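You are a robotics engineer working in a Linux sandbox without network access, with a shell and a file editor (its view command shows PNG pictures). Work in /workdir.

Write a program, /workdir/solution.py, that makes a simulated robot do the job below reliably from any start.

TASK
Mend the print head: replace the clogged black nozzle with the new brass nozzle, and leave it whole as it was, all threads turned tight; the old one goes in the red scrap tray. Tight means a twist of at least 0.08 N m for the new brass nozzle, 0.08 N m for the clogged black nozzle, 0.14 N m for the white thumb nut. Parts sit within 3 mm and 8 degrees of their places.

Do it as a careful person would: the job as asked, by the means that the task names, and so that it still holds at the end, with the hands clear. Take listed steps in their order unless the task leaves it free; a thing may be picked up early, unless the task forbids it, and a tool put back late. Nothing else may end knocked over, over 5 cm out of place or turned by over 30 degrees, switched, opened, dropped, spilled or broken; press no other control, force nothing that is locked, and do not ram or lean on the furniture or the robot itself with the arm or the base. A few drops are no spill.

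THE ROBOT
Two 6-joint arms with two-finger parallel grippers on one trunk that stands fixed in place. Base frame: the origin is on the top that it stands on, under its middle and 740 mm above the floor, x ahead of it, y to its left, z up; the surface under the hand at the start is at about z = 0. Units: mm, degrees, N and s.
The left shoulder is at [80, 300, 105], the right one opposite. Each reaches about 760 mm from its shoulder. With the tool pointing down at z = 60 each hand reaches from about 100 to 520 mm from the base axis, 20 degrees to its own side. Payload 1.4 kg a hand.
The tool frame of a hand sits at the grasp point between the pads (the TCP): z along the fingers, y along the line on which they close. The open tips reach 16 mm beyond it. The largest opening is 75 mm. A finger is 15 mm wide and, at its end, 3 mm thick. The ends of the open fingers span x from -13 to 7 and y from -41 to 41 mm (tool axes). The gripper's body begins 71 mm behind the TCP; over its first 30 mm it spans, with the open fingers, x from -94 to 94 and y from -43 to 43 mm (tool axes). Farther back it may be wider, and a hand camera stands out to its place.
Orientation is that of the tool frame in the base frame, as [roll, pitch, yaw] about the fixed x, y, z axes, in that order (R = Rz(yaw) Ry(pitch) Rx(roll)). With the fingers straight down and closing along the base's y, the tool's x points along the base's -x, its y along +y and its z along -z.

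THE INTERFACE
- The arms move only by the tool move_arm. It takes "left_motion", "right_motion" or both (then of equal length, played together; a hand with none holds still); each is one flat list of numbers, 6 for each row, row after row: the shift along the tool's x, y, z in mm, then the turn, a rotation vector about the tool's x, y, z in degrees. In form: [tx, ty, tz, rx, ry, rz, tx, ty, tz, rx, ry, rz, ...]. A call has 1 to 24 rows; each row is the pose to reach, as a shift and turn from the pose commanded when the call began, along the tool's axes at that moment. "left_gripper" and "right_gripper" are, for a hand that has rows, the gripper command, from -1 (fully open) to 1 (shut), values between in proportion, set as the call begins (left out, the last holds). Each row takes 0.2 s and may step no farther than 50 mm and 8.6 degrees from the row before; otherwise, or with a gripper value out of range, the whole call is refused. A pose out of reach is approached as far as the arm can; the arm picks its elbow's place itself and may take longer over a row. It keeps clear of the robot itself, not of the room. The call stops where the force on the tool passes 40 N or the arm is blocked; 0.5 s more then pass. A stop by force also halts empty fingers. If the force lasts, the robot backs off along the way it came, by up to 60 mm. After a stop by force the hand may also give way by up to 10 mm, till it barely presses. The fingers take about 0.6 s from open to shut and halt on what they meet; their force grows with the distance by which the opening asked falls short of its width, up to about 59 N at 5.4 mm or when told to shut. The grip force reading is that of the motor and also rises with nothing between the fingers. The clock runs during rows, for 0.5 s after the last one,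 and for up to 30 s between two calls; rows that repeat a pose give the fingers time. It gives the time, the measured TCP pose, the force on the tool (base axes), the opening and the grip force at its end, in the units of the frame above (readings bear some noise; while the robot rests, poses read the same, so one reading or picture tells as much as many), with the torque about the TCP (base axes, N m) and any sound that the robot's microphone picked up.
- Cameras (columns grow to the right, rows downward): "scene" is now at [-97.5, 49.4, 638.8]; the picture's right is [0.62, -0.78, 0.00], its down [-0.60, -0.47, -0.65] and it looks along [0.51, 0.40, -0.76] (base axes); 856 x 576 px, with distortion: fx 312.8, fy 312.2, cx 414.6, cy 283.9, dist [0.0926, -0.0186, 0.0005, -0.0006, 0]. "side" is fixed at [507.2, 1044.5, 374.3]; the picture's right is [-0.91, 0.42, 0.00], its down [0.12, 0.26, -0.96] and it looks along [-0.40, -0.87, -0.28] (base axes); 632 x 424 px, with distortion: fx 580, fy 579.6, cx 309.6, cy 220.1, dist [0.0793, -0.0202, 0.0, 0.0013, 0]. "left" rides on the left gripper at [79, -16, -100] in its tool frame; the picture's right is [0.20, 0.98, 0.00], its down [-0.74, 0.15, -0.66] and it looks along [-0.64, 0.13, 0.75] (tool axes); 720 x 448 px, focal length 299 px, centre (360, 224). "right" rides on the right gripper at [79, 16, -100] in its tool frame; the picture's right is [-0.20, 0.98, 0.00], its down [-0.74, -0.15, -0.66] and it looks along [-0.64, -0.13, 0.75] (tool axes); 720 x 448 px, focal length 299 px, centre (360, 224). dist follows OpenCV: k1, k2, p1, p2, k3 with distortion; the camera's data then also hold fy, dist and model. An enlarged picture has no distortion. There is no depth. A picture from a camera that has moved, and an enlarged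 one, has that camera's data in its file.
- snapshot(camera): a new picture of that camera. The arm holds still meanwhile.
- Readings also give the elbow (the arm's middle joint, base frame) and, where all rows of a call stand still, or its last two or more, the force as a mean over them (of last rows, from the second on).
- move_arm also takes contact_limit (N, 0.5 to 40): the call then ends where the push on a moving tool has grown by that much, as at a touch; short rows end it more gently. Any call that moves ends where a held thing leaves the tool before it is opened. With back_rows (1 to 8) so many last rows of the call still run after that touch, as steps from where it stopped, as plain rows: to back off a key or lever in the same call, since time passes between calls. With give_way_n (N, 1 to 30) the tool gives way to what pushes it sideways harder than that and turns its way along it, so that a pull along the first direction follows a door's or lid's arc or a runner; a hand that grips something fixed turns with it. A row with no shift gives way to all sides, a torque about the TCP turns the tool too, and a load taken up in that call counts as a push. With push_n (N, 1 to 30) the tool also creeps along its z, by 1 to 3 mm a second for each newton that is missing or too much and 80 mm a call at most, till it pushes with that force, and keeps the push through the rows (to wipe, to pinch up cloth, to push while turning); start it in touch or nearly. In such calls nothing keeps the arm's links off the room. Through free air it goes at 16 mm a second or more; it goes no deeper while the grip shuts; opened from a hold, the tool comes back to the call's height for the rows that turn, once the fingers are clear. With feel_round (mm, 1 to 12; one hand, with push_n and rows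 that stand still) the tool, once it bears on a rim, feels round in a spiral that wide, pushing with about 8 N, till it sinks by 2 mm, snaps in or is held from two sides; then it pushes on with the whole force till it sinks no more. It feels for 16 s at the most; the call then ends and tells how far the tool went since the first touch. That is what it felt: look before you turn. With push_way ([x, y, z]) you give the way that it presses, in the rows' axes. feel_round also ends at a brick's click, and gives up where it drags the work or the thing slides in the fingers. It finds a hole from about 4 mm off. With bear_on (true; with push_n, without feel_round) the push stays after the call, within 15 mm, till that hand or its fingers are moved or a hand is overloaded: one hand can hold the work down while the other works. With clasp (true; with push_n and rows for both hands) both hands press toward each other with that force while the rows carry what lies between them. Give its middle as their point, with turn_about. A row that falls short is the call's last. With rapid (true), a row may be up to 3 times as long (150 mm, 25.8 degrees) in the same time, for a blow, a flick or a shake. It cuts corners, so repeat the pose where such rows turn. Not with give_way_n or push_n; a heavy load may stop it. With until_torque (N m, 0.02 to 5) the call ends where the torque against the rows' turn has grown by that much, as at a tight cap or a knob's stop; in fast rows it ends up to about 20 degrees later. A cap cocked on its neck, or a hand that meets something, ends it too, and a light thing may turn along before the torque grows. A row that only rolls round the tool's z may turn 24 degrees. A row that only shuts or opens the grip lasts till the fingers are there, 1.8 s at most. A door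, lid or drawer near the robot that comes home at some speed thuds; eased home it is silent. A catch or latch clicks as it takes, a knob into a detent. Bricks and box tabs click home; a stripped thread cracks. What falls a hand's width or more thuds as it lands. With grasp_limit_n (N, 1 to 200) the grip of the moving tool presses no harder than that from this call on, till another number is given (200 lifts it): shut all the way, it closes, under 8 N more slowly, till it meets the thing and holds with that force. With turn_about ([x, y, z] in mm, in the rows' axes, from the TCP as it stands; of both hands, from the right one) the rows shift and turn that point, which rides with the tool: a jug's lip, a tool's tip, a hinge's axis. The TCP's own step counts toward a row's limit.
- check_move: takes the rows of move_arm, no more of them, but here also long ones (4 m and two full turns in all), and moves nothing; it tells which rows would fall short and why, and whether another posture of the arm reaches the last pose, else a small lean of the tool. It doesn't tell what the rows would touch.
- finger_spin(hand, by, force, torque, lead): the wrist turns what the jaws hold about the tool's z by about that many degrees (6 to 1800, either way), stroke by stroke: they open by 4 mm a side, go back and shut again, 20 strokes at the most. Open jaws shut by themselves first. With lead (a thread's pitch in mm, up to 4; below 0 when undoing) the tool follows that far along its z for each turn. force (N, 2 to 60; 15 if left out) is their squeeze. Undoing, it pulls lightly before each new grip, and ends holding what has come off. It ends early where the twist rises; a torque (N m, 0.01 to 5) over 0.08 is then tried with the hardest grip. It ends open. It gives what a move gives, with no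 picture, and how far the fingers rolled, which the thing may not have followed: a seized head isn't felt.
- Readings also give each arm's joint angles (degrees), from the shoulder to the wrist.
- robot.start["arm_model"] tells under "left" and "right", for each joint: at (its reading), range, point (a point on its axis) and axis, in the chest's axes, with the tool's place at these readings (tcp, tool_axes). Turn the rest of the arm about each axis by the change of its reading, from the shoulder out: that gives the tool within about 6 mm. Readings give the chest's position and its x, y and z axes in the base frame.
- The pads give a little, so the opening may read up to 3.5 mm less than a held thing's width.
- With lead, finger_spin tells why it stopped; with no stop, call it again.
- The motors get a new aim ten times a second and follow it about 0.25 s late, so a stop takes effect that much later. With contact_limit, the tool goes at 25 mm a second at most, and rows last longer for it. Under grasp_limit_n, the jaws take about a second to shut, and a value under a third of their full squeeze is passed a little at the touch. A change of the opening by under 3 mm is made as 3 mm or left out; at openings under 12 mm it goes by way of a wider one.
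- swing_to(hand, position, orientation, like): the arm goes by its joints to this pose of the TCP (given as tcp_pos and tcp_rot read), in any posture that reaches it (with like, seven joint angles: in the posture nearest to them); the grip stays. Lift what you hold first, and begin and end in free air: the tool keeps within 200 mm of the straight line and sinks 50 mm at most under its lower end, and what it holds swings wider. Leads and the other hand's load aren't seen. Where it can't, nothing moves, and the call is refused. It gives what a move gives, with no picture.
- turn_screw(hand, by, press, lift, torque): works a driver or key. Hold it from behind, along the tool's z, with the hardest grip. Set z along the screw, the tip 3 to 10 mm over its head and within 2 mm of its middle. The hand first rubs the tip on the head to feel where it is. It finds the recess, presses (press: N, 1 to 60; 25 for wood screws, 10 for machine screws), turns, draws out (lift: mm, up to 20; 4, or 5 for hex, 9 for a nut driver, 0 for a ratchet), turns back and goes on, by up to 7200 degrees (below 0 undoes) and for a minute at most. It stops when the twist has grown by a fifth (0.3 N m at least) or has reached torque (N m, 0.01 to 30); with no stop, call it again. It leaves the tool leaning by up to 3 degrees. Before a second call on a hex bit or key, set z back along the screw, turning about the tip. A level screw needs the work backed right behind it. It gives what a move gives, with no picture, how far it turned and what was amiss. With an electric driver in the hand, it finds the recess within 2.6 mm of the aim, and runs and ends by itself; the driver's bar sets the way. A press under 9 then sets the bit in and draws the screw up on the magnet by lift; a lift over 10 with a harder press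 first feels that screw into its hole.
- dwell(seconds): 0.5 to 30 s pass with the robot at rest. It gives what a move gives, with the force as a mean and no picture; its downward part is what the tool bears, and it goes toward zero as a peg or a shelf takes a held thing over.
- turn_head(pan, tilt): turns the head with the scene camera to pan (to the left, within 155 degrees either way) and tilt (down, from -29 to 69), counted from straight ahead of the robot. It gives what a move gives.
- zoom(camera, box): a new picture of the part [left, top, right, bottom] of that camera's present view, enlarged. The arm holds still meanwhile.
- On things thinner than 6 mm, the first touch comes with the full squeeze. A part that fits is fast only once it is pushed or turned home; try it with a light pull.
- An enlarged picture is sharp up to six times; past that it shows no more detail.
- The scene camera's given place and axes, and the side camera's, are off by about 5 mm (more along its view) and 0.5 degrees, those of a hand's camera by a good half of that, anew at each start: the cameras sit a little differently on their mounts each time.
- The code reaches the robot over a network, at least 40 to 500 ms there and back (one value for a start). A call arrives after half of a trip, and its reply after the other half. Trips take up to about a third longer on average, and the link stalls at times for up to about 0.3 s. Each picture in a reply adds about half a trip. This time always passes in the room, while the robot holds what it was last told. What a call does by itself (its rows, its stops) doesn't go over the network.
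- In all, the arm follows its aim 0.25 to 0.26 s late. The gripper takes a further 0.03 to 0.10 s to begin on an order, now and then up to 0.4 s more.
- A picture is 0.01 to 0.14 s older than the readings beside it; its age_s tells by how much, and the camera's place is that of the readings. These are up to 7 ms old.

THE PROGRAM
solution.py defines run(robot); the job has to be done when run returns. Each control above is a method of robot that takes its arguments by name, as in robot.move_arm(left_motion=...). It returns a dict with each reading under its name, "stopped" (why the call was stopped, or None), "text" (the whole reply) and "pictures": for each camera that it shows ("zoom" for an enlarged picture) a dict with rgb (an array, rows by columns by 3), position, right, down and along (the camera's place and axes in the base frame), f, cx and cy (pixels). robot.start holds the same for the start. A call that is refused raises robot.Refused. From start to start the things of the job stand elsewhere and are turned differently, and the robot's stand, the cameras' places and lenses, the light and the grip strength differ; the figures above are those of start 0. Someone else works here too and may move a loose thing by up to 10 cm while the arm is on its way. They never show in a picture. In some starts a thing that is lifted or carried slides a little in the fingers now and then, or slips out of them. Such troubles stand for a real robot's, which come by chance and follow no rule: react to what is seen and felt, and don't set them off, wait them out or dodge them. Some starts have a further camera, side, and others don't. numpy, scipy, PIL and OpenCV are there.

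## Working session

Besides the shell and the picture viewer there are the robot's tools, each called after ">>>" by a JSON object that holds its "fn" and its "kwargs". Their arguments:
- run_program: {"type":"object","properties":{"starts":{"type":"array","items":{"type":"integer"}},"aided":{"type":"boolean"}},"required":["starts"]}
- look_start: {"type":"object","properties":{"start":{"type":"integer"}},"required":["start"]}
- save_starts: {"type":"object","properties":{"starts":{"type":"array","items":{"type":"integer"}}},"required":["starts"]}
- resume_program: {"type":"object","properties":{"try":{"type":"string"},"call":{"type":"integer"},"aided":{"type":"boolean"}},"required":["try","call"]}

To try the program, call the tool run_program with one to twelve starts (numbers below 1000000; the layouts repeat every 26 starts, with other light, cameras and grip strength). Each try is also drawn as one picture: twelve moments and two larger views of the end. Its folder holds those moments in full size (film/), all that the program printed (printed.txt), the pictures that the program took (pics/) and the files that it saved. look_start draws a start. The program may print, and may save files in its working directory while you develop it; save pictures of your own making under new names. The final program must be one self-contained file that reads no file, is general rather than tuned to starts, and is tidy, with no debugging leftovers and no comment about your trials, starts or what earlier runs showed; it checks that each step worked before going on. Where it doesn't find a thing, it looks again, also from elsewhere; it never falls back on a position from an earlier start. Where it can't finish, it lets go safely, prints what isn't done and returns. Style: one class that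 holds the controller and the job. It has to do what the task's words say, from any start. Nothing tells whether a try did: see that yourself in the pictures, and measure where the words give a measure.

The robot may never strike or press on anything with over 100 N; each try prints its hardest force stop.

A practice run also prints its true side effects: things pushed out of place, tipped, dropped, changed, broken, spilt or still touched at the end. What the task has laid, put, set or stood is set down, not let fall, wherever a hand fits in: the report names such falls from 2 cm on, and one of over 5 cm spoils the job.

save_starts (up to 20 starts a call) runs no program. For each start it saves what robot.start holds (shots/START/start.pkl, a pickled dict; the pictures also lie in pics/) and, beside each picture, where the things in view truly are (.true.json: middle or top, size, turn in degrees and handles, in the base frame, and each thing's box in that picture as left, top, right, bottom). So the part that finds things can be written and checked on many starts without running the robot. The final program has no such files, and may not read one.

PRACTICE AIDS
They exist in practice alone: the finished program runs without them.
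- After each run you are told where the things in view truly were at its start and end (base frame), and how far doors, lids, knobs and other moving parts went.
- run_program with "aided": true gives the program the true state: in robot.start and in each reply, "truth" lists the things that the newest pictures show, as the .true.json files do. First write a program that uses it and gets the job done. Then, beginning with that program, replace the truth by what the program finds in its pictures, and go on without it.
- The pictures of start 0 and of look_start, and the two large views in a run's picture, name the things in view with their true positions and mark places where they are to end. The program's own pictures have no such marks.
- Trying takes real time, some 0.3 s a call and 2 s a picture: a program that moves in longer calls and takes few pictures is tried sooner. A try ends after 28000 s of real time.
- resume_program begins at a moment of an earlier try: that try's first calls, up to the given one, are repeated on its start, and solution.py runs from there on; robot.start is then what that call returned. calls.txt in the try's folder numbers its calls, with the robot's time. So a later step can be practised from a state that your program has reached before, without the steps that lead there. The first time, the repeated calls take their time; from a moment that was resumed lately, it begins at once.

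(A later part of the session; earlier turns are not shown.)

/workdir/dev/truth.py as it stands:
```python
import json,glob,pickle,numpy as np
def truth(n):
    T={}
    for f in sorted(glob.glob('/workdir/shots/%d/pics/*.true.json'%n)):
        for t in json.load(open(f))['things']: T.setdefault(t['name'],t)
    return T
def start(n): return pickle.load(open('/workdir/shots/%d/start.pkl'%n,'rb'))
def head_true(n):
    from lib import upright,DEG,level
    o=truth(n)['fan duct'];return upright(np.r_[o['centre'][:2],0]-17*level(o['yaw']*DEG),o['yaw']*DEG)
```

```bash
cd /workdir && sed -n 1,250p src/g_job.py
```

```text
    # ------------------------------------------------------------ taking and setting down

    def grips(self, name):
        """Ways to take a part as it now lies, as (cost, tool pose in the part's frame, width)."""
        part, down = PARTS[name], -self.where(name)[2, :3]
        if abs(down[2]) > 0.8:
            return [(12 * abs(tilt), grip_pose(0, level(yaw), UP * np.sign(down[2]), tilt, 14.3 - part.depth), part.width)
                    for yaw in np.arange(90, 450, 10 if THINGS[name].round else 180) * DEG
                    for tilt in np.array([0, 12, -12, 24, -24, 40]) * DEG]
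        grips = []
        for side, tilt, lean in product((1, -1), np.arange(-30, 46, 5) * DEG, np.array([0, 15, -15, 30, -30]) * DEG):
            cost, way = 2 * abs(tilt) + 8 * abs(lean), turn(UP * lean) @ unit(down * [1, 1, 0])
            grip = grip_pose(0, side * np.cross(UP, way), way, tilt, 6.3 - 9 * abs(lean))
            grips.append((cost, grip, part.width))
            for end, width in part.stems:
                grip = grip_pose(0, side * np.cross(UP, way), way, tilt, 5.5 - 5 * abs(lean))
                edge = carry(grip, FINGER_EDGE)
                by_collar, on_stem = ((end * edge[np.abs(edge @ way) < radius, 2]).min() for radius in (8.5, 1))
                if on_stem - by_collar < 3.5:
                    grips.append((cost, shifted(grip, end * UP * (6.5 - by_collar)), width))
        if part is NOZZLE and abs(down[2]) < 0.2:
            grips += [(2 * abs(tilt), grip_pose(0, side * UP, unit(down * [1, 1, 0]), tilt, 6.3), part.length)
                      for side in (1, -1) for tilt in np.arange(-20, 31, 10) * DEG]
        return grips

    def choose_grip(self, name, grips):
        """The best of the grips that there is room for, as (tool pose in the part's frame, width, opening), or None."""
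        widths = sorted({grip[2] for grip in grips}, key=lambda width: abs(width - PARTS[name].width))
        for width, slack in product(widths, (14, 8)):
            choice = self.best([(cost, self.where(name) @ grip, grip) for cost, grip, w in grips if w == width],
                               self.room(width + slack, but=name), HOVER)
            if choice:
                return choice[2], width, width + slack
        return None

    def reach_round(self, name, grip, opening):
        """Brings the open fingers round a part."""
        def goal():
            return self.where(name) @ grip

        self.set_grip(opening)
        self.go_over(goal(), HOVER)
        self.see(name)
        self.line_up(lambda: lifted(goal(), HOVER), lambda: self.see(name), 1.2)
        up = (lifted(goal(), 1) - goal())[:3, 3]
        for _ in range(3):
            self.sink((self.tool() - goal())[:3, 3] @ up, 2.5, up, contact_limit=12)
            self.see(name)
            miss = (self.tool() - goal())[:3, 3]
            if abs(miss @ up) < 1.2:
                break
        if np.abs(miss).max() > 3:
            raise Mishap(f"the fingers do not get round the {name}")

    def shut_on(self, name, width, force):
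        """Shuts the fingers on a part; the loose sock is soft and is only pinched a little."""
        soft = name == "heater sock" and name in self.loose
        self.set_grip(width - 4 if soft else 0, force)
        self.touching = True
        if not -(13 if soft else 3.5) < self.read("grip_width") - width < 1.2:
            raise Mishap(f"the fingers did not shut on the {name}")

    def note_held(self, name):
        """From now on the part goes with the hand; the fingers have drawn it to their middle."""
        T = inverse(self.tool()) @ self.where(name)
        y, z = np.array([0, np.copysign(1, T[1, 1]), 0]), unit(T[:3, 2] * [1, 0, 1])
        if abs(T[1, 2]) > 0.7:
            y, z = np.array([1.0, 0, 0]), np.array([0, np.sign(T[1, 2]), 0])
        self.fitted.pop(name, None)
        self.loose.pop(name, None)
        self.held, self.held_width = name, self.read("grip_width")
        self.in_hand = self.gripped = pose(T[:3, 3] * [1, 0, 1], np.c_[np.cross(y, z), y, z])

    def release(self, slack=12):
        self.held = None
        self.set_grip(max(self.read("grip_width"), self.held_width) + slack)
        self.touching = False

    def grasp(self, name, grips):
        choice = self.choose_grip(name, grips)
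        if choice is None:
            raise Mishap(f"there is no room to grip the {name}")
        self.reach_round(name, choice[0], choice[2])
        self.shut_on(name, choice[1], SQUEEZE)

    def pick_up(self, name, grips):
        self.grasp(name, grips)
        self.note_held(name)
        self.rise()
        self.see_held()

    def spots(self, need):
        """Free places on the table round the print head, as (cost, point), the best first."""
        grid = np.array([(x, y, 0.0) for x in range(-300, 301, 20) for y in range(-120, 161, 20)])
        points = carry(self.head(), grid) * [1, 1, 0]
        reach = np.linalg.norm((points - self.arm.points[0])[:, :2], axis=1)
        free = (reach > 120 + need / 2) & (reach < 430)
        for solids, T in self.things() + [(TRUNK, np.eye(4))]:
            local = carry(inverse(T), points + 5 * UP)
            for s in solids:
                free &= (local @ s.fence[:, :3].T + s.fence[:, 3]).max(1) > need
        for point in self.littered:
            free &= np.linalg.norm(points - point, axis=1) > need
        by_mast = np.linalg.norm(points, axis=1) < 170
        cost = np.linalg.norm(grid - STUD / 2, axis=1) / 100 + np.abs(reach - 270) / 100 + 2 * by_mast
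        return sorted(zip(cost[free], points[free]), key=lambda spot: spot[0])

    def set_down(self, places, check):
        """Sets the held part down in the best of the places, given as (cost, its pose), if check agrees from above."""
        name, choices = self.held, []
        for (cost, T), spin in product(places, (0, 180) if THINGS[name].round else (0,)):
            tool = shifted(T, UP) @ upright((0, 0, 0), spin * DEG) @ inverse(self.in_hand)
            if tool[2, 2] < -0.6:
                choices.append((cost + 3 * (1 + tool[2, 2]), tool, T))
        choice = self.best(choices, self.room(self.held_width + 12), HOVER)
        if choice is None:
            raise Mishap(f"there is no room to set the {name} down")
        self.go_over(choice[1], HOVER)
        check(choice[2])
        self.see_held()
        self.move(shifted(choice[1], UP * 12), 10)
        if abs(self.touch_down(self.lowest(choice[2]))) > 9:
            raise Mishap(f"the {name} does not come down on the place meant for it")
        self.loose[name] = pose(self.where(name)[:3, 3] * [1, 1, 0] + choice[2][2, 3] * UP, choice[2][:3, :3])
        self.release()
        self.rise()

    def lowest(self, T):
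        """The height of the held part's lowest point, were it at the pose T."""
        return carry(T, np.vstack([s.points for s in SHAPES[self.held]]))[:, 2].min()

    def touch_down(self, floor):
        """Lowers the held part until it goes no further; gives how far over the expected floor that is."""
        self.touching, height = True, self.lowest(self.where(self.held)) - floor
        for depth in (height, *[2.5] * 6):
            self.sink(depth, contact_limit=10)
            before, height = height, self.lowest(self.where(self.held)) - floor
            if before - height < 1:
                break
        self.sink(min((self.aimed() - self.tool())[2, 3] + 1, 0))
        return height

    def park(self, places=None):
        """Sets the held part down on a bare piece of the table."""
        name, radius = self.held, 50 if self.held == "fan duct" else 30

        def check(place):
            point = carry(place, np.vstack([s.points for s in SHAPES[name]])).mean(0) * [1, 1, 0]
            if not self.is_bare(point, radius):
                self.littered.append(point)
                raise Mishap(f"something lies where the {name} is to be set down")

        self.set_down(places or [(cost + 4 * k, upright(spot, yaw * DEG) @ resting(name, tilt))
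                                 for cost, spot in self.spots(radius + 15)[:25] for yaw in range(0, 360, 20)
                                 for k, tilt in enumerate(THINGS[name].tilts[:2])], check)
        if not self.see_loose(name, 6):
            self.locate(name)

    def scrap(self):
        """Sets the held nozzle down in the tray."""
        def check(place):
            if not self.see_loose("tray", 8) or np.linalg.norm((self.loose["tray"] - place)[:2, 3]) > 12:
                self.locate("tray")
                raise Mishap("the tray has been moved")

        name = self.held
        self.set_down([(cost, self.loose["tray"] @ upright(4 * UP, yaw * DEG) @ resting(name, tilt))
                       for yaw in range(0, 360, 15) for cost, tilt in ((0, 90), (0, 40), (2, 25), (6, 0))], check)
        self.locate(name)

    # ------------------------------------------------------------ threads

    def over_seat(self, name, roll, rise=0.0):
        """The tool pose that has a part on the print head in the middle of its pads, with the last joint at roll."""
        position = self.seat(name, max(self.fitted[name] + rise, 0) + PARTS[name].depth)[:3, 3]
        yaw = heading(self.arm.points[0] - position) + roll
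        for _ in range(5):
            tool = pointing_down(position + 2 * level(yaw), yaw)
            yaw += roll - (self.joints(tool) - self.error())[5]
        return tool

    def roll_range(self, name):
        """The widest range through which the open hand can roll round a part on the print head."""
        gap, rolls = self.room(PARTS[name].width + 13, but=name), np.linspace(-ROLL, ROLL, 22)
        free = [self.leeway(q) > 0.5 and gap(q) > -1
                for roll in rolls for q in [posture(self.arm, self.over_seat(name, roll))]]
        runs = [[roll for roll, _ in run] for ok, run in groupby(zip(rolls, free), lambda pair: pair[1]) if ok]
        run = max(runs, key=len, default=[])
        if len(run) < 4:
            raise Mishap(f"there is no room to turn the {name}")
        return run[0], run[-1]

    def start_turning(self, name, roll):
        self.reach_round(name, inverse(self.where(name)) @ self.over_seat(name, roll), PARTS[name].width + 13)

    def stroke(self, name, first, last, force):
        """Grips a part on its thread at one roll of the hand and turns it to the other; gives the twist at the end."""
        self.set_grip(PARTS[name].width + 13)
        self.touching = False
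        self.move(self.over_seat(name, first), turning=16, rapid=True)
        self.see(name)
        self.move(self.over_seat(name, first))
        self.shut_on(name, PARTS[name].width, force)
        rise = PITCH * (last - first) / (2 * np.pi)
        self.move(self.over_seat(name, last, rise), turning=12, rapid=True)
        self.fitted[name] = float(np.clip(self.fitted[name] + rise, 0, PARTS[name].inside))
        if self.read("grip_width") < PARTS[name].width - 4:
            raise Mishap(f"the fingers slid off the {name}")
        return self.read("torque")[2]

    def comes_away(self, name):
        """Pulls lightly at the gripped part, and further if it gives; tells whether it came."""
        start = self.tool()[2, 3]
        for pulls, least in ((1, 1.5), (2, 5.0)):
            self.sink(-4.5, 2)
            if self.tool()[2, 3] - start < least:
                self.sink(4.5 * pulls, 4)
                return False
        self.fitted[name] += self.tool()[2, 3] - start
        return True

    def unscrew(self, name):
        low, high = self.roll_range(name)
        self.start_turning(name, low)
        for turns in np.arange(0, 12, (high - low) / (2 * np.pi)):
            self.stroke(name, low, high, 45 if turns < 5 or self.fitted[name] > 1.5 else 60)
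            if (self.fitted[name] > 2.5 or turns > 4) and self.comes_away(name):
                return
        raise Mishap(f"the {name} does not come off its thread")

    def tighten(self, name):
        """Turns a part down until the fingers slide round it with more than the twist that it needs."""
        part, (low, high) = PARTS[name], self.roll_range(name)
        self.start_turning(name, high)
        self.move(self.over_seat(name, low), turning=12, rapid=True)
        free, squeeze, proofs, weak = [self.read("torque")[2]], SQUEEZE, 0, 0
        for _ in range(int(14 * 2 * np.pi / (high - low))):
            twist = self.stroke(name, min(low + 40 * DEG, high) if proofs else high, low, squeeze)
            if self.fitted[name] > 1.2:
                free.append(twist)
            elif twist - np.median(free) > 1.2 * part.tight:
                proofs += 1
            else:
                proofs, weak = 0, weak + (high - low) / (2 * np.pi)
                squeeze = SQUEEZE + (0 if weak < 3 else 12)
            if proofs == 2:
                self.held_width = part.width
                self.release(13)
                return self.rise()
```

```bash
cd /workdir && sed -n 251,480p src/g_job.py; cat dev/plain.py; cat dev/lg; cat dev/sm
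```

```text
        raise Mishap(f"the {name} does not come tight")

    # ------------------------------------------------------------ taking off and putting on

    def take_off(self, name):
        part = PARTS[name]
        if part.tight:
            self.unscrew(name)
        else:
            self.grasp(name, self.grips(name))
        self.note_held(name)
        for _ in range(3):
            short = part.clear + 8 - (self.where(name) - self.seat(name))[2, 3]
            if short < 4:
                break
            self.sink(-short, 2.5)
        else:
            raise Mishap(f"the {name} does not come off")
        self.touching = False
        self.see_held()

    def fitting(self, name, in_hand):
        """The pose at its seat in which a part so held is best put on the print head, or None."""
        part = PARTS[name]
        height = 4 if part.tight else 1
        spins = [upright((0, 0, 0), yaw * DEG) for yaw in range(0, 360, 10 if THINGS[name].round else 360)]
        choice = self.best([(0, self.seat(name, height) @ spin @ inverse(in_hand), spin) for spin in spins],
                           self.room(part.width + 8, but=name, load=False), part.clear + 8 - height)
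        return choice and choice[2:]

    def fitting_grips(self, name):
        """The grips with which a part can be put on the print head; a lying one is taken at a slant from its top."""
        grips = [grip for grip in self.grips(name) if grip[2] == PARTS[name].width and grip[1][2, 2] < -0.55]
        if abs(self.where(name)[2, 2]) <= 0.8:
            grips = [(cost / 2 + 8 * abs(grip[2, 2] + 0.65), grip, width) for cost, grip, width in grips if grip[2, 0] > 0 and cost < 4]
        fits = {}
        for _, grip, _ in grips:
            key = tuple(grip[2, :3].round(2)) if THINGS[name].round else grip.tobytes()
            if key not in fits:
                fits[key] = self.fitting(name, inverse(grip))
        return [grip for grip in grips if fits[tuple(grip[1][2, :3].round(2)) if THINGS[name].round else grip[1].tobytes()]]

    def lay_out(self, name):
        """Lays the held part down; a nozzle where it can be taken so as to be put on, even if it rolls a little."""
        if PARTS[name] is not NOZZLE:
            return self.park()
        grip = resting(name, 90) @ grip_pose(0, np.array([0, -1.0, 0]), np.array([1.0, 0, 0]), 40 * DEG, 6.3)
        gap, places = self.room(PARTS[name].width + 20, load=False), []
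        for (cost, spot), yaw in product(self.spots(40)[:60], np.arange(-90, 91, 30) * DEG):
            way = heading(spot - self.arm.points[0]) + yaw
            if all(self.best([(0, upright(spot, way + error) @ grip)], gap, HOVER) for error in (-0.15, 0.15)):
                places.append((cost + abs(yaw) / 2, upright(spot, way) @ resting(name, 90)))
        self.park(places)

    def fetch(self, name):
        """Takes up a part so that it can be put on; one that lies awkwardly is first laid out better."""
        for _ in range(4):
            if self.held and self.held_width > 12 and is_upright(self.in_hand) and self.fitting(name, self.in_hand):
                return
            if self.held:
                self.lay_out(name)
            grips = self.fitting_grips(name)
            self.pick_up(name, grips if self.choose_grip(name, grips) else self.grips(name))
        raise Mishap(f"the {name} cannot be taken so that it can be put on")

    def put_on(self, name):
        part, spin = PARTS[name], self.fitting(name, self.in_hand)[0]

        def over(height):
            return self.seat(name, height) @ spin @ inverse(self.in_hand)

        def look():
            self.see_held(self.see_head())
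            return (self.where(name) - self.seat(name))[2, 3]

        self.go(over(part.clear + 12))
        look()
        for _ in range(3):
            self.line_up(lambda: over(part.clear + 3), look, 0.6)
            self.touching = True
            before, height = np.inf, part.clear + 3
            while part.inside <= height < before - 1.5:
                self.sink(height - part.entry + 2.5, contact_limit=13)
                before, height = height, look()
            if height < part.inside:
                self.fitted[name] = height
                self.release(10)
                self.rise()
                return self.see(name)
            self.sink(height - part.clear - 5, 3)
            self.touching = False
        raise Mishap(f"the {name} does not go on")

    def press_home(self, name):
        """Presses the sock down with the fingertips until it snaps home or bears a firm push."""
        self.set_grip(14)
        roll = np.clip(self.q[5], *self.roll_range(name))
        self.go(self.over_seat(name, roll, 14.3 + 10))
        self.see(name)
        self.line_up(lambda: self.over_seat(name, roll, 14.3 + 3), lambda: self.see(name), 1)
        self.touching, idle = True, self.read("force")[2]
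        for depth in (6, *[2.5] * 10):
            if not self.sink(depth) or "snap" in self.reading["text"] or self.read("force")[2] - idle > 33:
                break
        self.sink((self.aimed() - self.tool())[2, 3], 4)
        self.rise()

    # ------------------------------------------------------------ the job

    def remove(self, name):
        """Takes a part off the print head and, unless it is the nozzle, lays it aside."""
        if name in self.fitted:
            self.take_off(name)
        if self.held and PARTS[name] is not NOZZLE:
            self.park()

    def discard(self, name):
        """Sees to it that a part lies in the tray."""
        if not self.held and not self.in_tray(self.where(name)):
            self.pick_up(name, self.grips(name))
        if self.held:
            self.scrap()
        if not self.in_tray(self.where(name)):
            raise Mishap(f"the {name} is not in the tray")

    def install(self, name):
        """Puts a part on the print head, makes it fast and checks that it sits home."""
        part = PARTS[name]
        if self.fitted.get(name, np.inf) > part.inside:
            self.fetch(name)
            self.put_on(name)
        if part.tight:
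            self.tighten(name)
        elif name == "heater sock":
            self.press_home(name)
        self.see(name)
        if abs(self.fitted[name]) > 2:
            raise Mishap(f"the {name} does not sit in its place")

    def recover(self, name):
        """Brings the hand back into free air after a mishap and finds out where the part has got to."""
        if not self.held and self.touching:
            self.held_width = PARTS[name].width
            self.release(8)
        self.rise()
        if self.held:
            return
        last = self.where(name)
        if np.linalg.norm((last - self.seat(name))[:2, 3]) < 30 and last[2, 3] > 60:
            self.set_grip(60)
            self.look_at(self.seat(name)[:3, 3], 150)
            self.loose.pop(name, None)
            self.fitted[name] = np.clip(self.fitted.get(name, 3), 0, PARTS[name].inside)
            if self.see_fitted(name, 4, 0.4):
                return
            del self.fitted[name]
        self.fitted.pop(name, None)
        self.loose[name] = last
        self.set_grip(75)
        self.locate(name)

    def attempt(self, step, name):
        """Does a step, putting things right and trying again after a mishap; tells whether it is done."""
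        self.shunned = []
        for tries in range(1, 9):
            try:
                if tries > 1:
                    self.recover(name)
                if tries in (4, 7) and step == self.install and self.held:
                    self.lay_out(name)
                step(name)
                return True
            except self.troubles as trouble:
                print(f"Try {tries} to {step.__name__} the {name}: {trouble}.")
                self.shunned.append(self.q + self.error())
        self.let_go()
        return False

    def let_go(self):
        """Frees the hand: what it holds goes on a bare piece of the table, or else straight down."""
        for _ in range(4):
            with suppress(*self.troubles):
                if self.held:
                    self.rise()
                    self.park()
        with suppress(*self.troubles):
            if self.held:
                self.touch_down(0)
            self.release()
            self.rise()

    def withdraw(self):
        """Takes the hand well away from everything."""
        self.rise()
        gap = self.room()
        choice = self.best([(cost, pointing_down(spot + 150 * UP, heading(self.arm.points[0] - spot)))
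                            for cost, spot in self.spots(60)], lambda q: gap(q) - 60)
        if choice:
            self.go(choice[1])

    def mend(self):
        """Does the whole job and prints how it went."""
        steps = [(self.remove, name) for name in ("thumb nut", "fan duct", "heater sock", "old nozzle")]
        steps += [(self.discard, "old nozzle")]
        steps += [(self.install, name) for name in ("new nozzle", "heater sock", "fan duct", "thumb nut")]
        try:
            self.survey()
            for step, name in list(steps):
                if self.attempt(step, name):
                    steps.remove((step, name))
                elif step != self.discard:
                    break
        except self.troubles as trouble:
            print(f"Giving up: {trouble}.")
        if self.hand:
            with suppress(*self.troubles):
                self.withdraw()
        undone = ", ".join(f"{step.__name__} the {name}" for step, name in steps)
        print(f"Not done: {undone}." if steps else "The print head is mended and the old nozzle lies in the tray.")


def run(robot):
    PrintHeadMender(robot).mend()
import sys;sys.path.insert(0,'/workdir/dev')
from lib import *
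import traceback
def run(robot):
    s=Dev(robot)
    try: s.mend();s.checkpoint('done')
    except Exception: s.p(traceback.format_exc());print(traceback.format_exc()[-300:])
#!/bin/bash
# last run's log (or run glob $1)
d=$(ls -dt /workdir/runs/${1:-*}* | head -1); echo $d; sed 's/  */ /g; s/\[ /[/g; s/\. / /g; s/\.\]/]/g; s/move_arm //; s/-0 /0 /g' $d/log.txt
#!/usr/bin/env python3
"summary of logs: sm RUN[_startS]"
import sys,glob,re,numpy as np
for d in sorted(glob.glob('/workdir/runs/%s*'%sys.argv[1]),key=lambda d:int(d.split('start')[-1])):
    L=open(d+'/log.txt').read().split('\n');o=[];n=0;sc={};t=''
    for l in L:
        m=re.match(r'#(\d+) (\d+)s',l)
        if m:
            t=m.group(1)
            if 'heard' in l: o.append('<'+l.split('heard:')[1].strip()[:14]+'>')
            if 'stopped' in l and 'changed' not in l and 'cha' not in l: o.append('[STOP#%s %s]'%(t,l.split('):')[-1][:50]))
        if l.startswith('>> stroke'): n+=1;continue
        if l.startswith('>>') or l.startswith('!!'):
            if n: o.append('x%d'%n);n=0
            w=l.split()
            if l.startswith('!!'): o.append('\n   !!#%s %s\n  '%(t,l.split('(',1)[1][:-1]))
            elif w[1] in('remove','install'): o.append('| %s:%s'%(w[1][:3],w[-2][:3]+w[-1][:1]))
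            elif w[1] in('lay_out','locate','look_at','put_on'): o.append({'lay_out':'LAY','locate':'L','look_at':'.','put_on':'put'}[w[1]])
        m=re.match(r'\s+pic (\d+) (\w+) score ([\d.]+)',l)
        if m and m.group(2) not in('spot','find_head'): sc.setdefault(m.group(2),[]).append((float(m.group(3)),int(m.group(1))))
    print(d.split('/')[-1],*o);print('   min',*['%s %.2f@%d'%(k[4:],*min(v)) for k,v in sc.items()],'Traceback' in '\n'.join(L) and 'FAILED' or '')
```

```bash
cd /workdir && cat dev/lib.py; cat dev/mont.py; cat dev/ed.py; cat dev/build.py; ls dev; nproc
```

```text
"dev access to the source parts + logging"
import glob,pickle,sys,os,time
import linecache
_src=''.join(open(_f).read() for _f in sorted(glob.glob('/workdir/src/*.py')))
linecache.cache['ALL']=(len(_src),None,_src.splitlines(True),'ALL')
exec(compile(_src,'ALL','exec'))
np.set_printoptions(precision=2,suppress=True,linewidth=200)
T00=time.time()
K=np.array([1,1,1,1/DEG,1/DEG,1/DEG])
def draw(p,fits):
    im=p['rgb'].copy()
    for f in fits:
        for u,g in zip(pixels(p,carry(f.pose,f.edges.points)),f.found):
            im[int(np.clip(u[1],0,im.shape[0]-1)),int(np.clip(u[0],0,im.shape[1]-1))]=(0,255,0) if g>.4 else (255,0,255)
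    return im
class Dev(PrintHeadMender):
    def __init__(s,robot):
        s.n=0;s.ncall=0;s.truth={};s.log=open('log.txt','w',buffering=1)
        super().__init__(robot)
        for t in robot.start.get('truth',[]): s.truth[t['name']]=t
    def p(s,*a): print(*a,file=s.log)
    def call(s,control,**a):
        r=super().call(control,**a);s.ncall+=1
        for t in r.get('truth',[]): s.truth[t['name']]=t
        if 'left_tcp_pos' in r and s.hand:
            T=inverse(s.head())@s.tool()
            ex=[l for l in r['text'].split('\n') if not l.startswith(('stops so far','clock','left_','right_','chest','head pan','left joints','right joints'))]
            m=a.get(s.hand+'_motion')
            s.p('#%d %.0fs/%.0f'%(s.ncall,r['clock'],time.time()-T00),control,'%dr'%(len(m)//6) if m else '',{k.replace(s.hand+'_',''):(round(v,2) if isinstance(v,float) else v) for k,v in a.items() if 'motion' not in k and k!='hand'} or '',
              '-> p',T[:3,3].round(1),'z',(T[:2,2]/DEG).round(1),'j6 %.0f'%(s.q[5]/DEG),'F',s.read('force'),'Tz',s.read('torque')[2],'w',s.read('grip_width'),s.read('grasp_force'),*ex)
        return r
    def save(s,p,fits=(),tag=''):
        q={k:v for k,v in p.items() if isinstance(k,str)}
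        if s.hand: q.update(eye=s.eye(),tool=s.tool(),head=s.head(),mount=s.mount(),width=float(s.read('grip_width')),hand=s.hand,in_hand=s.in_hand,held=s.held,fitted=dict(s.fitted),q=s.q)
        q.update(tag=tag,fits=list(fits),truth=dict(s.truth));pickle.dump(q,open('p%03d.pkl'%s.n,'wb'));s.n+=1
    def measure(s,picture,solids,predict,own_cov,others,least=.35):
        g=predict(s.state);f=super().measure(picture,solids,predict,own_cov,others,least);tag=sys._getframe(1).f_code.co_name
        s.p('  pic',s.n,tag,'score %.2f n %d'%(f.score,len(f.found)),'surprise',(offset(g,f.pose)*K).round(1));s.save(picture,[f],tag);return f
    def shot(s,points,margin=10,tag=''):
        p=s.picture(np.atleast_2d(points),margin);s.p('  pic',s.n,tag);s.save(p,tag=tag);return p
    def side(s,at,half=45,tag='side',cam='side'):
        p=s.start['pictures'][cam];Hh,W=p['rgb'].shape[:2];u=pixels(p,carry(inverse(camera_pose(p)),[at]))[0]
        k=min(half*p['f']/np.linalg.norm(np.array(at)-p['position']),Hh/2-1);kw=k*W/Hh;u=np.clip(u,[kw,k],[W-kw,Hh-k])
        p=s.call('zoom',camera=cam,box=[int(u[0]-kw),int(u[1]-k),int(u[0]+kw),int(u[1]+k)])['pictures']['zoom'];s.p('  pic',s.n,tag);s.save(p,tag=tag)
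    def tr(s,name):
        t=s.truth.get(name);s.p('  TRUTH',name,t and (t['centre'],t['yaw'],t['tilt'],t['foot_top_z']))
    def checkpoint(s,tag):
        d={k:v for k,v in vars(s).items() if k not in('robot','log')};pickle.dump(d,open('ck_%s.pkl'%tag,'wb'));s.p('CHECKPOINT',tag,'call',s.ncall)
    def restore(s,run,tag):
        d=pickle.load(open(glob.glob('/workdir/runs/%s/ck_%s.pkl'%(run,tag))[0],'rb'));vars(s).update(d);s.n=0
        if isinstance(s.fitted,list):
            N={'nut':'thumb nut','duct':'fan duct','sock':'heater sock'};s.fitted={N.get(k,k):0.0 for k in s.fitted}
            h,st,cv,q,aim,rd=s.head_guess,s.state,s.cov,s.q,s.aim,s.reading;s.choose_hand(h);s.state,s.cov,s.q,s.aim=st,cv,q,aim
    def note_fit(s,picture,f):
        tag=sys._getframe(1).f_code.co_name
        if not s.hand: s.p('  pic',s.n,tag,'score %.2f n %d'%(f.score,len(f.found)));return s.save(picture,[f],tag)
        s.p('  pic',s.n,tag,'score %.2f n %d'%(f.score,len(f.found)),*(('moved',(offset(s.gripped,s.mount()@f.pose)*K).round(1),'rel',(offset(s.seat(s.held),s.eye()@f.pose)*K)[:5].round(1)) if tag=='see_held' else ('at',carry(inverse(s.head()),(s.eye()@f.pose)[:3,3]).round(1))));s.save(picture,[f],tag)
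    def note_bare(s,picture,c):
        s.p('  pic',s.n,'bare n',len(c),'top',np.sort(c)[::-1][[0,min(11,len(c)-1)]].round(3) if len(c) else '');s.save(picture,tag='bare')
    def true_pose(s,name):
        t=s.truth[TN[name]];c=np.array(t['centre']);y=t['yaw']*DEG
        if name in('tray','stand','leaflet'): return upright(c*[1,1,0],y)
        if name=='fan duct': return upright(c*[1,1,0]+25*level(y),y)@PARTS[name].rest
        R=turn(UP*(y+NY))@turn([0,t['tilt']*DEG,0])
        if t['tilt']<10: return upright(c*[1,1,0],0)@PARTS[name].rest
        return pose(c-.5*R[:,2],R)
    def compare(s,n):
        import truth as TR
        T=TR.truth(n%26);H=TR.head_true(n%26);out=['head',(offset(H,s.head())*K)[[0,1,5]].round(1)]
        for k,P in s.loose.items():
            t=T.get(TN[k])
            if t is None: out+=[k,'?'];continue
            a=carry(inverse(s.head()),P[:3,3])-carry(inverse(H),t['centre']);ax=P[:3,2] if 'nozzle' in k else P[:3,0];per=360 if 'nozzle' in k else 180
            out+=[k,a[:2+('nozzle' in k)].round().astype(int),'y%d'%(((heading(ax)-heading(s.head()[:3,0])+heading(H[:3,0]))/DEG-t['yaw']+per/2)%per-per/2)]+(['t%d'%(np.arccos(P[2,2])/DEG-t['tilt'])] if 'nozzle' in k else [])
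        s.p('COMPARE',*out);return out
    def cheat(s,n):
        import truth as TR
        s.truth={**TR.truth(n%26),**s.truth}
        for k in ('tray','stand','leaflet','new nozzle'):
            if TN[k] in s.truth: s.loose[k]=s.true_pose(k)
NY=0
TN={'tray':'red scrap tray','stand':'nozzle stand','leaflet':'print head leaflet','new nozzle':'new brass nozzle','old nozzle':'clogged black nozzle','thumb nut':'white thumb nut','fan duct':'fan duct','heater sock':'heater sock'}
def _wrap(name):
    f=getattr(PrintHeadMender,name)
    def g(s,*a,**k):
        s.p('>>',name,*[x if isinstance(x,str) else round(float(x),2) for x in a if isinstance(x,(str,float,int))])
        if name in CK: s.checkpoint('%s_%d'%(name,s.ncall))
        try: return f(s,*a,**k)
        except Exception as e:
            if name in('remove','install','recover','discard'): s.p('!!',name,repr(e))
            raise
    g.__name__=name;setattr(Dev,name,g)
CK=('remove','install','put_on','tighten','park','scrap')
for _n in CK+('discard','unscrew','set_down','pick_up','lay_out','stroke','spot','locate','recover','press_home','take_off','fetch','withdraw','look_at'):
    if hasattr(PrintHeadMender,_n): _wrap(_n)
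import sys,pickle,glob,cv2,numpy as np
def mont(ims,out='/workdir/v/a.png',cols=2,w=None):
    if w: ims=[cv2.resize(i,(w,i.shape[0]*w//i.shape[1]),interpolation=cv2.INTER_AREA) for i in ims]
    h=max(i.shape[0] for i in ims);w=max(i.shape[1] for i in ims);rows=-(-len(ims)//cols)
    M=np.zeros((rows*h,cols*w,3),np.uint8)
    for k,i in enumerate(ims): M[k//cols*h:k//cols*h+i.shape[0],k%cols*w:k%cols*w+i.shape[1]]=i
    cv2.imwrite(out,M[...,::-1])
def load(run,n):
    r,s=(str(run)+':*').split(':')[:2]
    return pickle.load(open(glob.glob('/workdir/runs/%03d_start%s/p%03d.pkl'%(int(r),s,n))[0],'rb'))
if __name__=='__main__':
    sys.path.insert(0,'/workdir/dev');from lib import draw
    run=sys.argv[1];cols=int(sys.argv[2]);w=int(sys.argv[3]);ims=[]
    for a in sys.argv[4:]:
        for n in (range(int(a.split('-')[0]),int(a.split('-')[1])+1) if '-' in a else [int(a)]):
            p=load(run,n);i=draw(p,p.get('fits',[]));cv2.putText(i,'%d %s'%(n,p.get('tag','')),(5,25),0,.8,(255,255,0),2);ims.append(i)
    mont(ims,cols=cols,w=w)
def sub(f,a,b,n=1):
    import glob
    f=glob.glob('/workdir/src/%s*'%f)[0];s=open(f).read();assert s.count(a)>=1,(f,a);assert n==0 or s.count(a)==1,('many',f,a)
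    open(f,'w').write(s.replace(a,b))
def cut(f,a,b,new):
    "replace from a up to (not including) b"
    import glob
    f=glob.glob('/workdir/src/%s*'%f)[0];s=open(f).read();i=s.index(a);j=s.index(b,i+1) if b else len(s)
    open(f,'w').write(s[:i]+new+s[j:])
import glob
open('/workdir/solution.py','w').write(''.join(open(f).read() for f in sorted(glob.glob('/workdir/src/*.py'))))
D.pkl
D2.pkl
__pycache__
build.py
dim2.py
dimfit.py
ed.py
exp_twist.py
feas.py
feas2.py
fits.pkl
h.py
kin.py
lg
lib.py
map.py
model.py
mont.py
plain.py
plot.py
sm
t1.py
t10.py
t11.py
t12.py
t2.py
t20.py
t21.py
t22.py
t23.py
t24.py
t25.py
t26.py
t27.py
t3.py
t4.py
t5.py
t6.py
t7.py
t8.py
t9.py
tri.py
truth.py
vis.py
2
```

```bash
cd /workdir && dev/lg 035_start117 | grep -n "install new" | head -3; dev/lg 035_start117 | awk '/>> install new/{c++} c==1' | head -50 | cut -c1-220
```

```text
318:>> install new nozzle
343:>> install new nozzle
369:>> install new nozzle
>> install new nozzle
CHECKPOINT install_233 call 233
>> fetch new nozzle
>> pick_up new nozzle
#234 397s/411 1r {'gripper': 0.15} -> p [-308.3 -64.1 60.1] z [-10.2 36.3] j6 -66 F [-0.7 -1.9 -3.1] Tz 0.03 w 31.5 0.0
#235 411s/429 24r -> p [54.5 83.2 226.7] z [29.1 28.8] j6 -36 F [1 1.4 2 ] Tz -0.08 w 31.5 0.0
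#236 416s/432 24r -> p [118.9 -113 59.2] z [-7.6 13 ] j6 26 F [0.5 -0.4 2.2] Tz -0.06 w 31.5 0.0
 pic 91 see_loose score 0.49 n 1205 surprise [-0.2 1.2 3.6 2.9 -1.1 0 ]
#238 419s/435 7r -> p [113 -107.1 42.8] z [-7.7 13.2] j6 23 F [0.5 -0.8 3.2] Tz -0.01 w 31.5 0.0
 pic 92 see_loose score 0.53 n 1195 surprise [-0.1 -0.4 1 -1.4 -1 -0.1]
#240 421s/437 7r -> p [116 -106.9 42.1] z [-7.1 13.2] j6 24 F [1.9 -1.3 2.6] Tz -0.06 w 31.5 0.2
 pic 93 see_loose score 0.53 n 1194 surprise [0.1 -0.3 0.2 1.3 -1 0 ]
#242 425s/440 10r {'contact_limit': 12} -> p [114.4 -103.5 23.3] z [-7.3 12.8] j6 23 F [2.9 2.4 -0.1] Tz 0.0 w 31.5 0.1 stopped in row 10 (left hand): the force on the tool changed by as much as was asked; the commanded 
 pic 94 see_loose score 0.55 n 1189 surprise [-0.1 -0.2 0.5 0.8 -0.4 0 ]
#244 427s/442 2r {'contact_limit': 12} -> p [114.1 -103.5 23.2] z [-7.6 12.7] j6 23 F [2.1 2.1 0.8] Tz 0.02 w 31.5 0.1 stopped in row 2 (left hand): the force on the tool changed by as much as was asked; the commanded po
 pic 95 see_loose score 0.54 n 1191 surprise [-0.1 0 0 0.2 -0.4 0 ]
#246 429s/444 3r {'contact_limit': 12} -> p [114.1 -103.6 22.9] z [-7.3 12.7] j6 23 F [2.2 2.9 2.8] Tz 0.03 w 31.5 0.0 stopped in row 3 (left hand): the force on the tool changed by as much as was asked; the commanded po
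 pic 96 see_loose score 0.54 n 1189 surprise [-0.1 0.1 0.4 0 -0.4 0 ]
!! install Mishap('the fingers do not get round the new nozzle')
>> recover new nozzle
#248 432s/446 8r -> p [116.9 -102.2 59.6] z [-7 13.1] j6 22 F [0.2 -0.7 -3.5] Tz -0.05 w 31.5 0.1
#249 433s/447 1r {'gripper': -1.0} -> p [115.9 -102.7 60.3] z [-7.2 13.2] j6 22 F [-1.5 -2 -0.4] Tz 0.0 w 74.7 0.1
>> locate new nozzle
>> spot new nozzle
 pic 97 spot score 0.76 n 1204 at [111.6 -98.2 8.1]
```

```bash
cd /workdir && python3 dev/mont.py 35:117 2 720 91 93 95 97; dev/lg 035_start117 | sed -n '340,480p' | cut -c1-170 | grep -v "pic "; ls runs/035_start117 | grep -v pkl; python3 - <<'E'
import sys;sys.path.insert(0,'dev')
import truth as TR
for k,v in TR.truth(13).items(): print(k,v['centre'],v['yaw'],v.get('tilt'),v.get('size'),v.get('foot_top_z'))
E
```

```text
>> locate new nozzle
>> spot new nozzle
>> install new nozzle
CHECKPOINT install_251 call 251
>> fetch new nozzle
>> pick_up new nozzle
#252 436s/452 1r {'gripper': 0.15} -> p [115.8 -102.6 60.4] z [-7.1 13.2] j6 23 F [-0.7 -2 -1.5] Tz -0.04 w 31.9 0.0
#253 438s/453 3r -> p [119.3 -110.5 60 ] z [-7.2 13.4] j6 25 F [1.4 -1.5 -0.8] Tz -0.06 w 31.9 0.0
#255 440s/455 7r -> p [114.4 -106.1 43.9] z [-7.7 13.1] j6 24 F [1.1 -0.5 2.1] Tz -0.03 w 31.9 0.1
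#257 443s/458 7r -> p [115 -108.8 42.5] z [-7 13.3] j6 24 F [1.3 -0.9 1.8] Tz -0.03 w 31.9 0.1
#259 446s/460 7r -> p [115.5 -108.1 41.8] z [-6.6 13.3] j6 23 F [0.6 -1 1.8] Tz 0.01 w 31.9 0.0
#261 449s/463 10r {'contact_limit': 12} -> p [112.7 -104.6 23 ] z [-6.7 12.9] j6 22 F [-0.3 -0.1 2.7] Tz 0.03 w 31.9 0.0 stopped in row 10 (left hand): the force on the t
#263 451s/465 2r {'contact_limit': 12} -> p [112.5 -104.8 22.8] z [-6.9 12.7] j6 21 F [2.9 0.9 3 ] Tz -0.02 w 31.9 0.0 stopped in row 2 (left hand): the force on the tool
#265 453s/467 2r {'contact_limit': 12} -> p [112.2 -104.9 22.8] z [-7.2 12.7] j6 21 F [1.8 -0.2 3.6] Tz -0.05 w 31.9 0.1 stopped in row 2 (left hand): the force on the to
!! install Mishap('the fingers do not get round the new nozzle')
>> recover new nozzle
#267 456s/470 8r -> p [114.5 -104.4 59.2] z [-6.8 12.8] j6 21 F [1.7 -1.5 -3.9] Tz -0.04 w 31.9 0.0
#268 457s/471 1r {'gripper': -1.0} -> p [114.4 -104.2 60.9] z [-6.5 12.8] j6 21 F [-3.7 -2.5 1.2] Tz 0.03 w 74.7 0.2
>> locate new nozzle
>> spot new nozzle
>> install new nozzle
CHECKPOINT install_270 call 270
>> fetch new nozzle
>> pick_up new nozzle
#271 461s/477 1r {'gripper': 0.15} -> p [114.1 -104.3 60.6] z [-6.7 12.8] j6 21 F [1.5 2.1 -1.1] Tz 0.0 w 32.5 0.1
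#272 463s/478 9r -> p [119.1 -109.9 59.7] z [-15 8.9] j6 23 F [1.2 4.1 -1.9] Tz -0.06 w 32.5 0.1
#274 466s/480 7r -> p [114.1 -106.1 45.3] z [-16.6 8 ] j6 23 F [1.3 -0.9 2.9] Tz -0.04 w 32.5 0.1
#276 468s/483 7r -> p [115.3 -105.7 41.4] z [-15.7 8.2] j6 23 F [2 0 1.5] Tz -0.02 w 32.5 0.0
#278 472s/486 10r {'contact_limit': 12} -> p [113 -103 24] z [-15.8 7.8] j6 22 F [1.3 2.7 1.3] Tz 0.02 w 32.5 0.1 stopped in row 10 (left hand): the force on the tool cha
#280 474s/488 3r {'contact_limit': 12} -> p [112.6 -102.8 24.1] z [-16 7.7] j6 22 F [-1.6 1.2 2.2] Tz 0.01 w 32.5 0.0 stopped in row 3 (left hand): the force on the tool 
#282 476s/490 3r {'contact_limit': 12} -> p [113 -103.3 24.1] z [-15.9 8.1] j6 22 F [1.2 0.7 2.3] Tz 0.05 w 32.5 0.0 stopped in row 3 (left hand): the force on the tool c
!! install Mishap('the fingers do not get round the new nozzle')
>> recover new nozzle
#284 479s/493 8r -> p [115.9 -102.5 58.4] z [-15.6 8.2] j6 22 F [0.1 -1.7 -2.8] Tz -0.03 w 32.5 0.1
#285 481s/494 1r {'gripper': -1.0} -> p [114.9 -102.6 59.2] z [-15.7 8.2] j6 22 F [-1.4 -3.6 -0.4] Tz -0.02 w 75.0 0.1
>> locate new nozzle
>> spot new nozzle
>> install new nozzle
CHECKPOINT install_287 call 287
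>> fetch new nozzle
>> pick_up new nozzle
#288 485s/499 1r {'gripper': 0.15} -> p [114.7 -102.1 59.4] z [-15.6 8.1] j6 22 F [-2.9 -2 -0.9] Tz 0.02 w 31.9 0.0
#289 486s/500 5r -> p [117.1 -112.7 59.6] z [-7 13.5] j6 26 F [-2.5 -2.5 0.5] Tz -0.08 w 31.9 0.1
#291 489s/503 7r -> p [112.8 -106.8 41.7] z [-6.7 13.4] j6 23 F [0.8 -0.9 1.5] Tz 0.0 w 31.9 0.0
#293 492s/505 7r -> p [113.9 -107.9 43.8] z [-6.6 13.5] j6 23 F [0.9 0 2.6] Tz 0.02 w 31.9 0.1
#295 496s/510 11r {'contact_limit': 12} -> p [111 -102.8 21.6] z [-6.6 13.2] j6 21 F [-2.9 0.8 2.9] Tz 0.05 w 31.9 0.0 stopped in row 11 (left hand): the force on the too
#297 498s/512 2r {'contact_limit': 12} -> p [110.5 -102.9 21.4] z [-6.9 13 ] j6 21 F [1.5 0.4 2.4] Tz 0.05 w 31.9 0.1 stopped in row 2 (left hand): the force on the tool 
#299 500s/514 2r {'contact_limit': 12} -> p [110.1 -103.4 21.3] z [-6.9 13.1] j6 21 F [-1.9 -2.7 4.1] Tz 0.07 w 31.9 0.0 stopped in row 2 (left hand): the force on the to
!! install Mishap('the fingers do not get round the new nozzle')
>> recover new nozzle
#301 502s/517 8r -> p [112.1 -102.8 59.7] z [-6.6 13.2] j6 21 F [2 -0.6 -2.8] Tz 0.03 w 31.9 0.0
#302 504s/518 1r {'gripper': -1.0} -> p [111.1 -102.5 60.1] z [-6.7 13.1] j6 21 F [-1.1 -0.8 -2.4] Tz 0.03 w 75.0 0.0
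>> locate new nozzle
>> spot new nozzle
>> install new nozzle
CHECKPOINT install_304 call 304
>> fetch new nozzle
>> pick_up new nozzle
#305 507s/522 1r {'gripper': 0.15} -> p [110.8 -102.7 60.5] z [-6.7 13.2] j6 21 F [-1.7 -2.6 0.3] Tz -0.03 w 31.5 0.0
#306 510s/524 9r -> p [118 -108.7 59.1] z [-19.4 6.8] j6 22 F [1.4 3.4 -1.8] Tz 0.04 w 31.5 0.1
#308 512s/526 7r -> p [112.7 -106.9 46.2] z [-20.8 5.3] j6 22 F [1.2 0.2 2.4] Tz -0.03 w 31.5 0.1
#310 515s/529 7r -> p [115.5 -106.4 43.8] z [-20 5.6] j6 22 F [0.9 0.1 2 ] Tz -0.04 w 31.5 0.1
#312 519s/531 11r {'contact_limit': 12} -> p [112.5 -104.8 24.3] z [-20 5] j6 21 F [2.9 2.1 1.7] Tz 0.04 w 31.5 0.2 stopped in row 11 (left hand): the force on the tool c
#314 521s/533 3r {'contact_limit': 12} -> p [112.3 -105.1 24.2] z [-20 5.1] j6 21 F [3 3.2 0.5] Tz 0.02 w 31.5 0.1 stopped in row 3 (left hand): the force on the tool cha
#316 523s/536 3r {'contact_limit': 12} -> p [112.2 -104.5 24.2] z [-20 5] j6 21 F [2.5 3.6 0.6] Tz 0.05 w 31.5 0.2 stopped in row 3 (left hand): the force on the tool cha
!! install Mishap('the fingers do not get round the new nozzle')
>> recover new nozzle
#318 526s/538 8r -> p [114.7 -103.9 58 ] z [-19.3 5.2] j6 21 F [-1.2 -0.8 -3.9] Tz 0.03 w 31.5 0.1
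#319 527s/539 1r {'gripper': -1.0} -> p [113.8 -103.7 59.5] z [-19.5 5.1] j6 21 F [1.4 3.3 -1.9] Tz 0.03 w 75.0 0.1
>> locate new nozzle
>> spot new nozzle
>> install new nozzle
CHECKPOINT install_321 call 321
>> fetch new nozzle
>> pick_up new nozzle
#322 530s/544 1r {'gripper': 0.15} -> p [114.5 -103.2 59.9] z [-19.5 5.4] j6 21 F [0 0.2 -0.4] Tz 0.05 w 32.5 0.0
#323 532s/544 3r -> p [116.4 -109.5 59.2] z [-19.5 5.9] j6 22 F [4.1 2.3 -1.3] Tz -0.04 w 32.5 0.1
#325 534s/547 7r -> p [113.2 -109.4 45.7] z [-20.4 5.6] j6 23 F [2.5 -0.3 2.6] Tz -0.03 w 32.5 0.2
#327 537s/550 7r -> p [114 -107.7 42.7] z [-20.1 5.6] j6 22 F [1.6 -0.5 1.9] Tz 0.0 w 32.5 0.0
#329 540s/553 10r {'contact_limit': 12} -> p [111.7 -105.1 24.2] z [-20.2 5 ] j6 22 F [1.9 4 1.4] Tz 0.04 w 32.3 0.1 stopped in row 10 (left hand): the force on the tool 
#331 542s/555 3r {'contact_limit': 12} -> p [111.7 -105 24.3] z [-20.4 4.8] j6 21 F [0.3 3.9 2.4] Tz 0.01 w 32.5 0.0 stopped in row 3 (left hand): the force on the tool c
#333 545s/557 3r {'contact_limit': 12} -> p [111.6 -105 24.3] z [-20.4 4.8] j6 22 F [0.9 3.2 0.6] Tz -0.01 w 32.5 0.0 stopped in row 3 (left hand): the force on the tool 
!! install Mishap('the fingers do not get round the new nozzle')
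>> recover new nozzle
#335 547s/560 8r -> p [113.4 -104.6 59.4] z [-19.7 5 ] j6 21 F [-1 -0.7 -3.3] Tz 0.04 w 32.5 0.1
#336 548s/560 1r {'gripper': -1.0} -> p [113.6 -104.4 60.2] z [-19.5 5.1] j6 21 F [-0.4 -1.6 -1.9] Tz 0.01 w 74.5 0.0
>> locate new nozzle
>> spot new nozzle
>> install new nozzle
CHECKPOINT install_338 call 338
>> fetch new nozzle
>> pick_up new nozzle
#339 552s/566 1r {'gripper': 0.15} -> p [113.6 -104.2 60.3] z [-19.6 5.3] j6 21 F [3.4 2.8 -1.4] Tz -0.03 w 32.1 0.0
#340 554s/567 5r -> p [115.7 -111.8 60.5] z [-11.2 11.4] j6 25 F [-1.8 -3.1 1.2] Tz -0.03 w 32.1 0.0
#342 557s/569 7r -> p [111.9 -107.4 42.8] z [-11 11.4] j6 22 F [1.2 -0.2 2.7] Tz -0.01 w 32.1 0.1
#344 560s/572 10r {'contact_limit': 12} -> p [109.4 -103.7 22.6] z [-11 10.8] j6 21 F [1.8 4 -1.2] Tz 0.07 w 32.1 0.1 stopped in row 10 (left hand): the force on the tool
#346 562s/574 2r {'contact_limit': 12} -> p [109 -103.6 22.5] z [-11.2 10.7] j6 21 F [1 3.6 0.3] Tz -0.03 w 32.1 0.3 stopped in row 2 (left hand): the force on the tool c
#348 564s/577 2r {'contact_limit': 12} -> p [108.9 -104.1 22.4] z [-11.3 10.7] j6 21 F [-1 -1.4 -0.1] Tz 0.04 w 32.1 0.1 stopped in row 2 (left hand): the force on the to
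!! install Mishap('the fingers do not get round the new nozzle')
calls.txt
film
film.png
log.txt
pics
printed.txt
solution.py
fan duct [146.0, 175.0, 90.0] -135.0 0 [72.0, 38.0, 16.0] [82.0, 98.0]
new brass nozzle [9.0, 181.0, 9.0] -107.0 90 [18.0, 18.0, 33.0] [0.0, 18.0]
heater sock [158.0, 187.0, 80.0] -135.0 0 [28.0, 28.0, 27.0] [66.0, 93.0]
white thumb nut [128.0, 158.0, 105.0] -135.0 0 [22.0, 22.0, 13.0] [98.0, 111.0]
clogged black nozzle [158.0, 187.0, 86.0] -135.0 0 [18.0, 18.0, 33.0] [69.0, 102.0]Traceback (most recent call last):
  File "<stdin>", line 3, in <module>
KeyError: 'centre'
```

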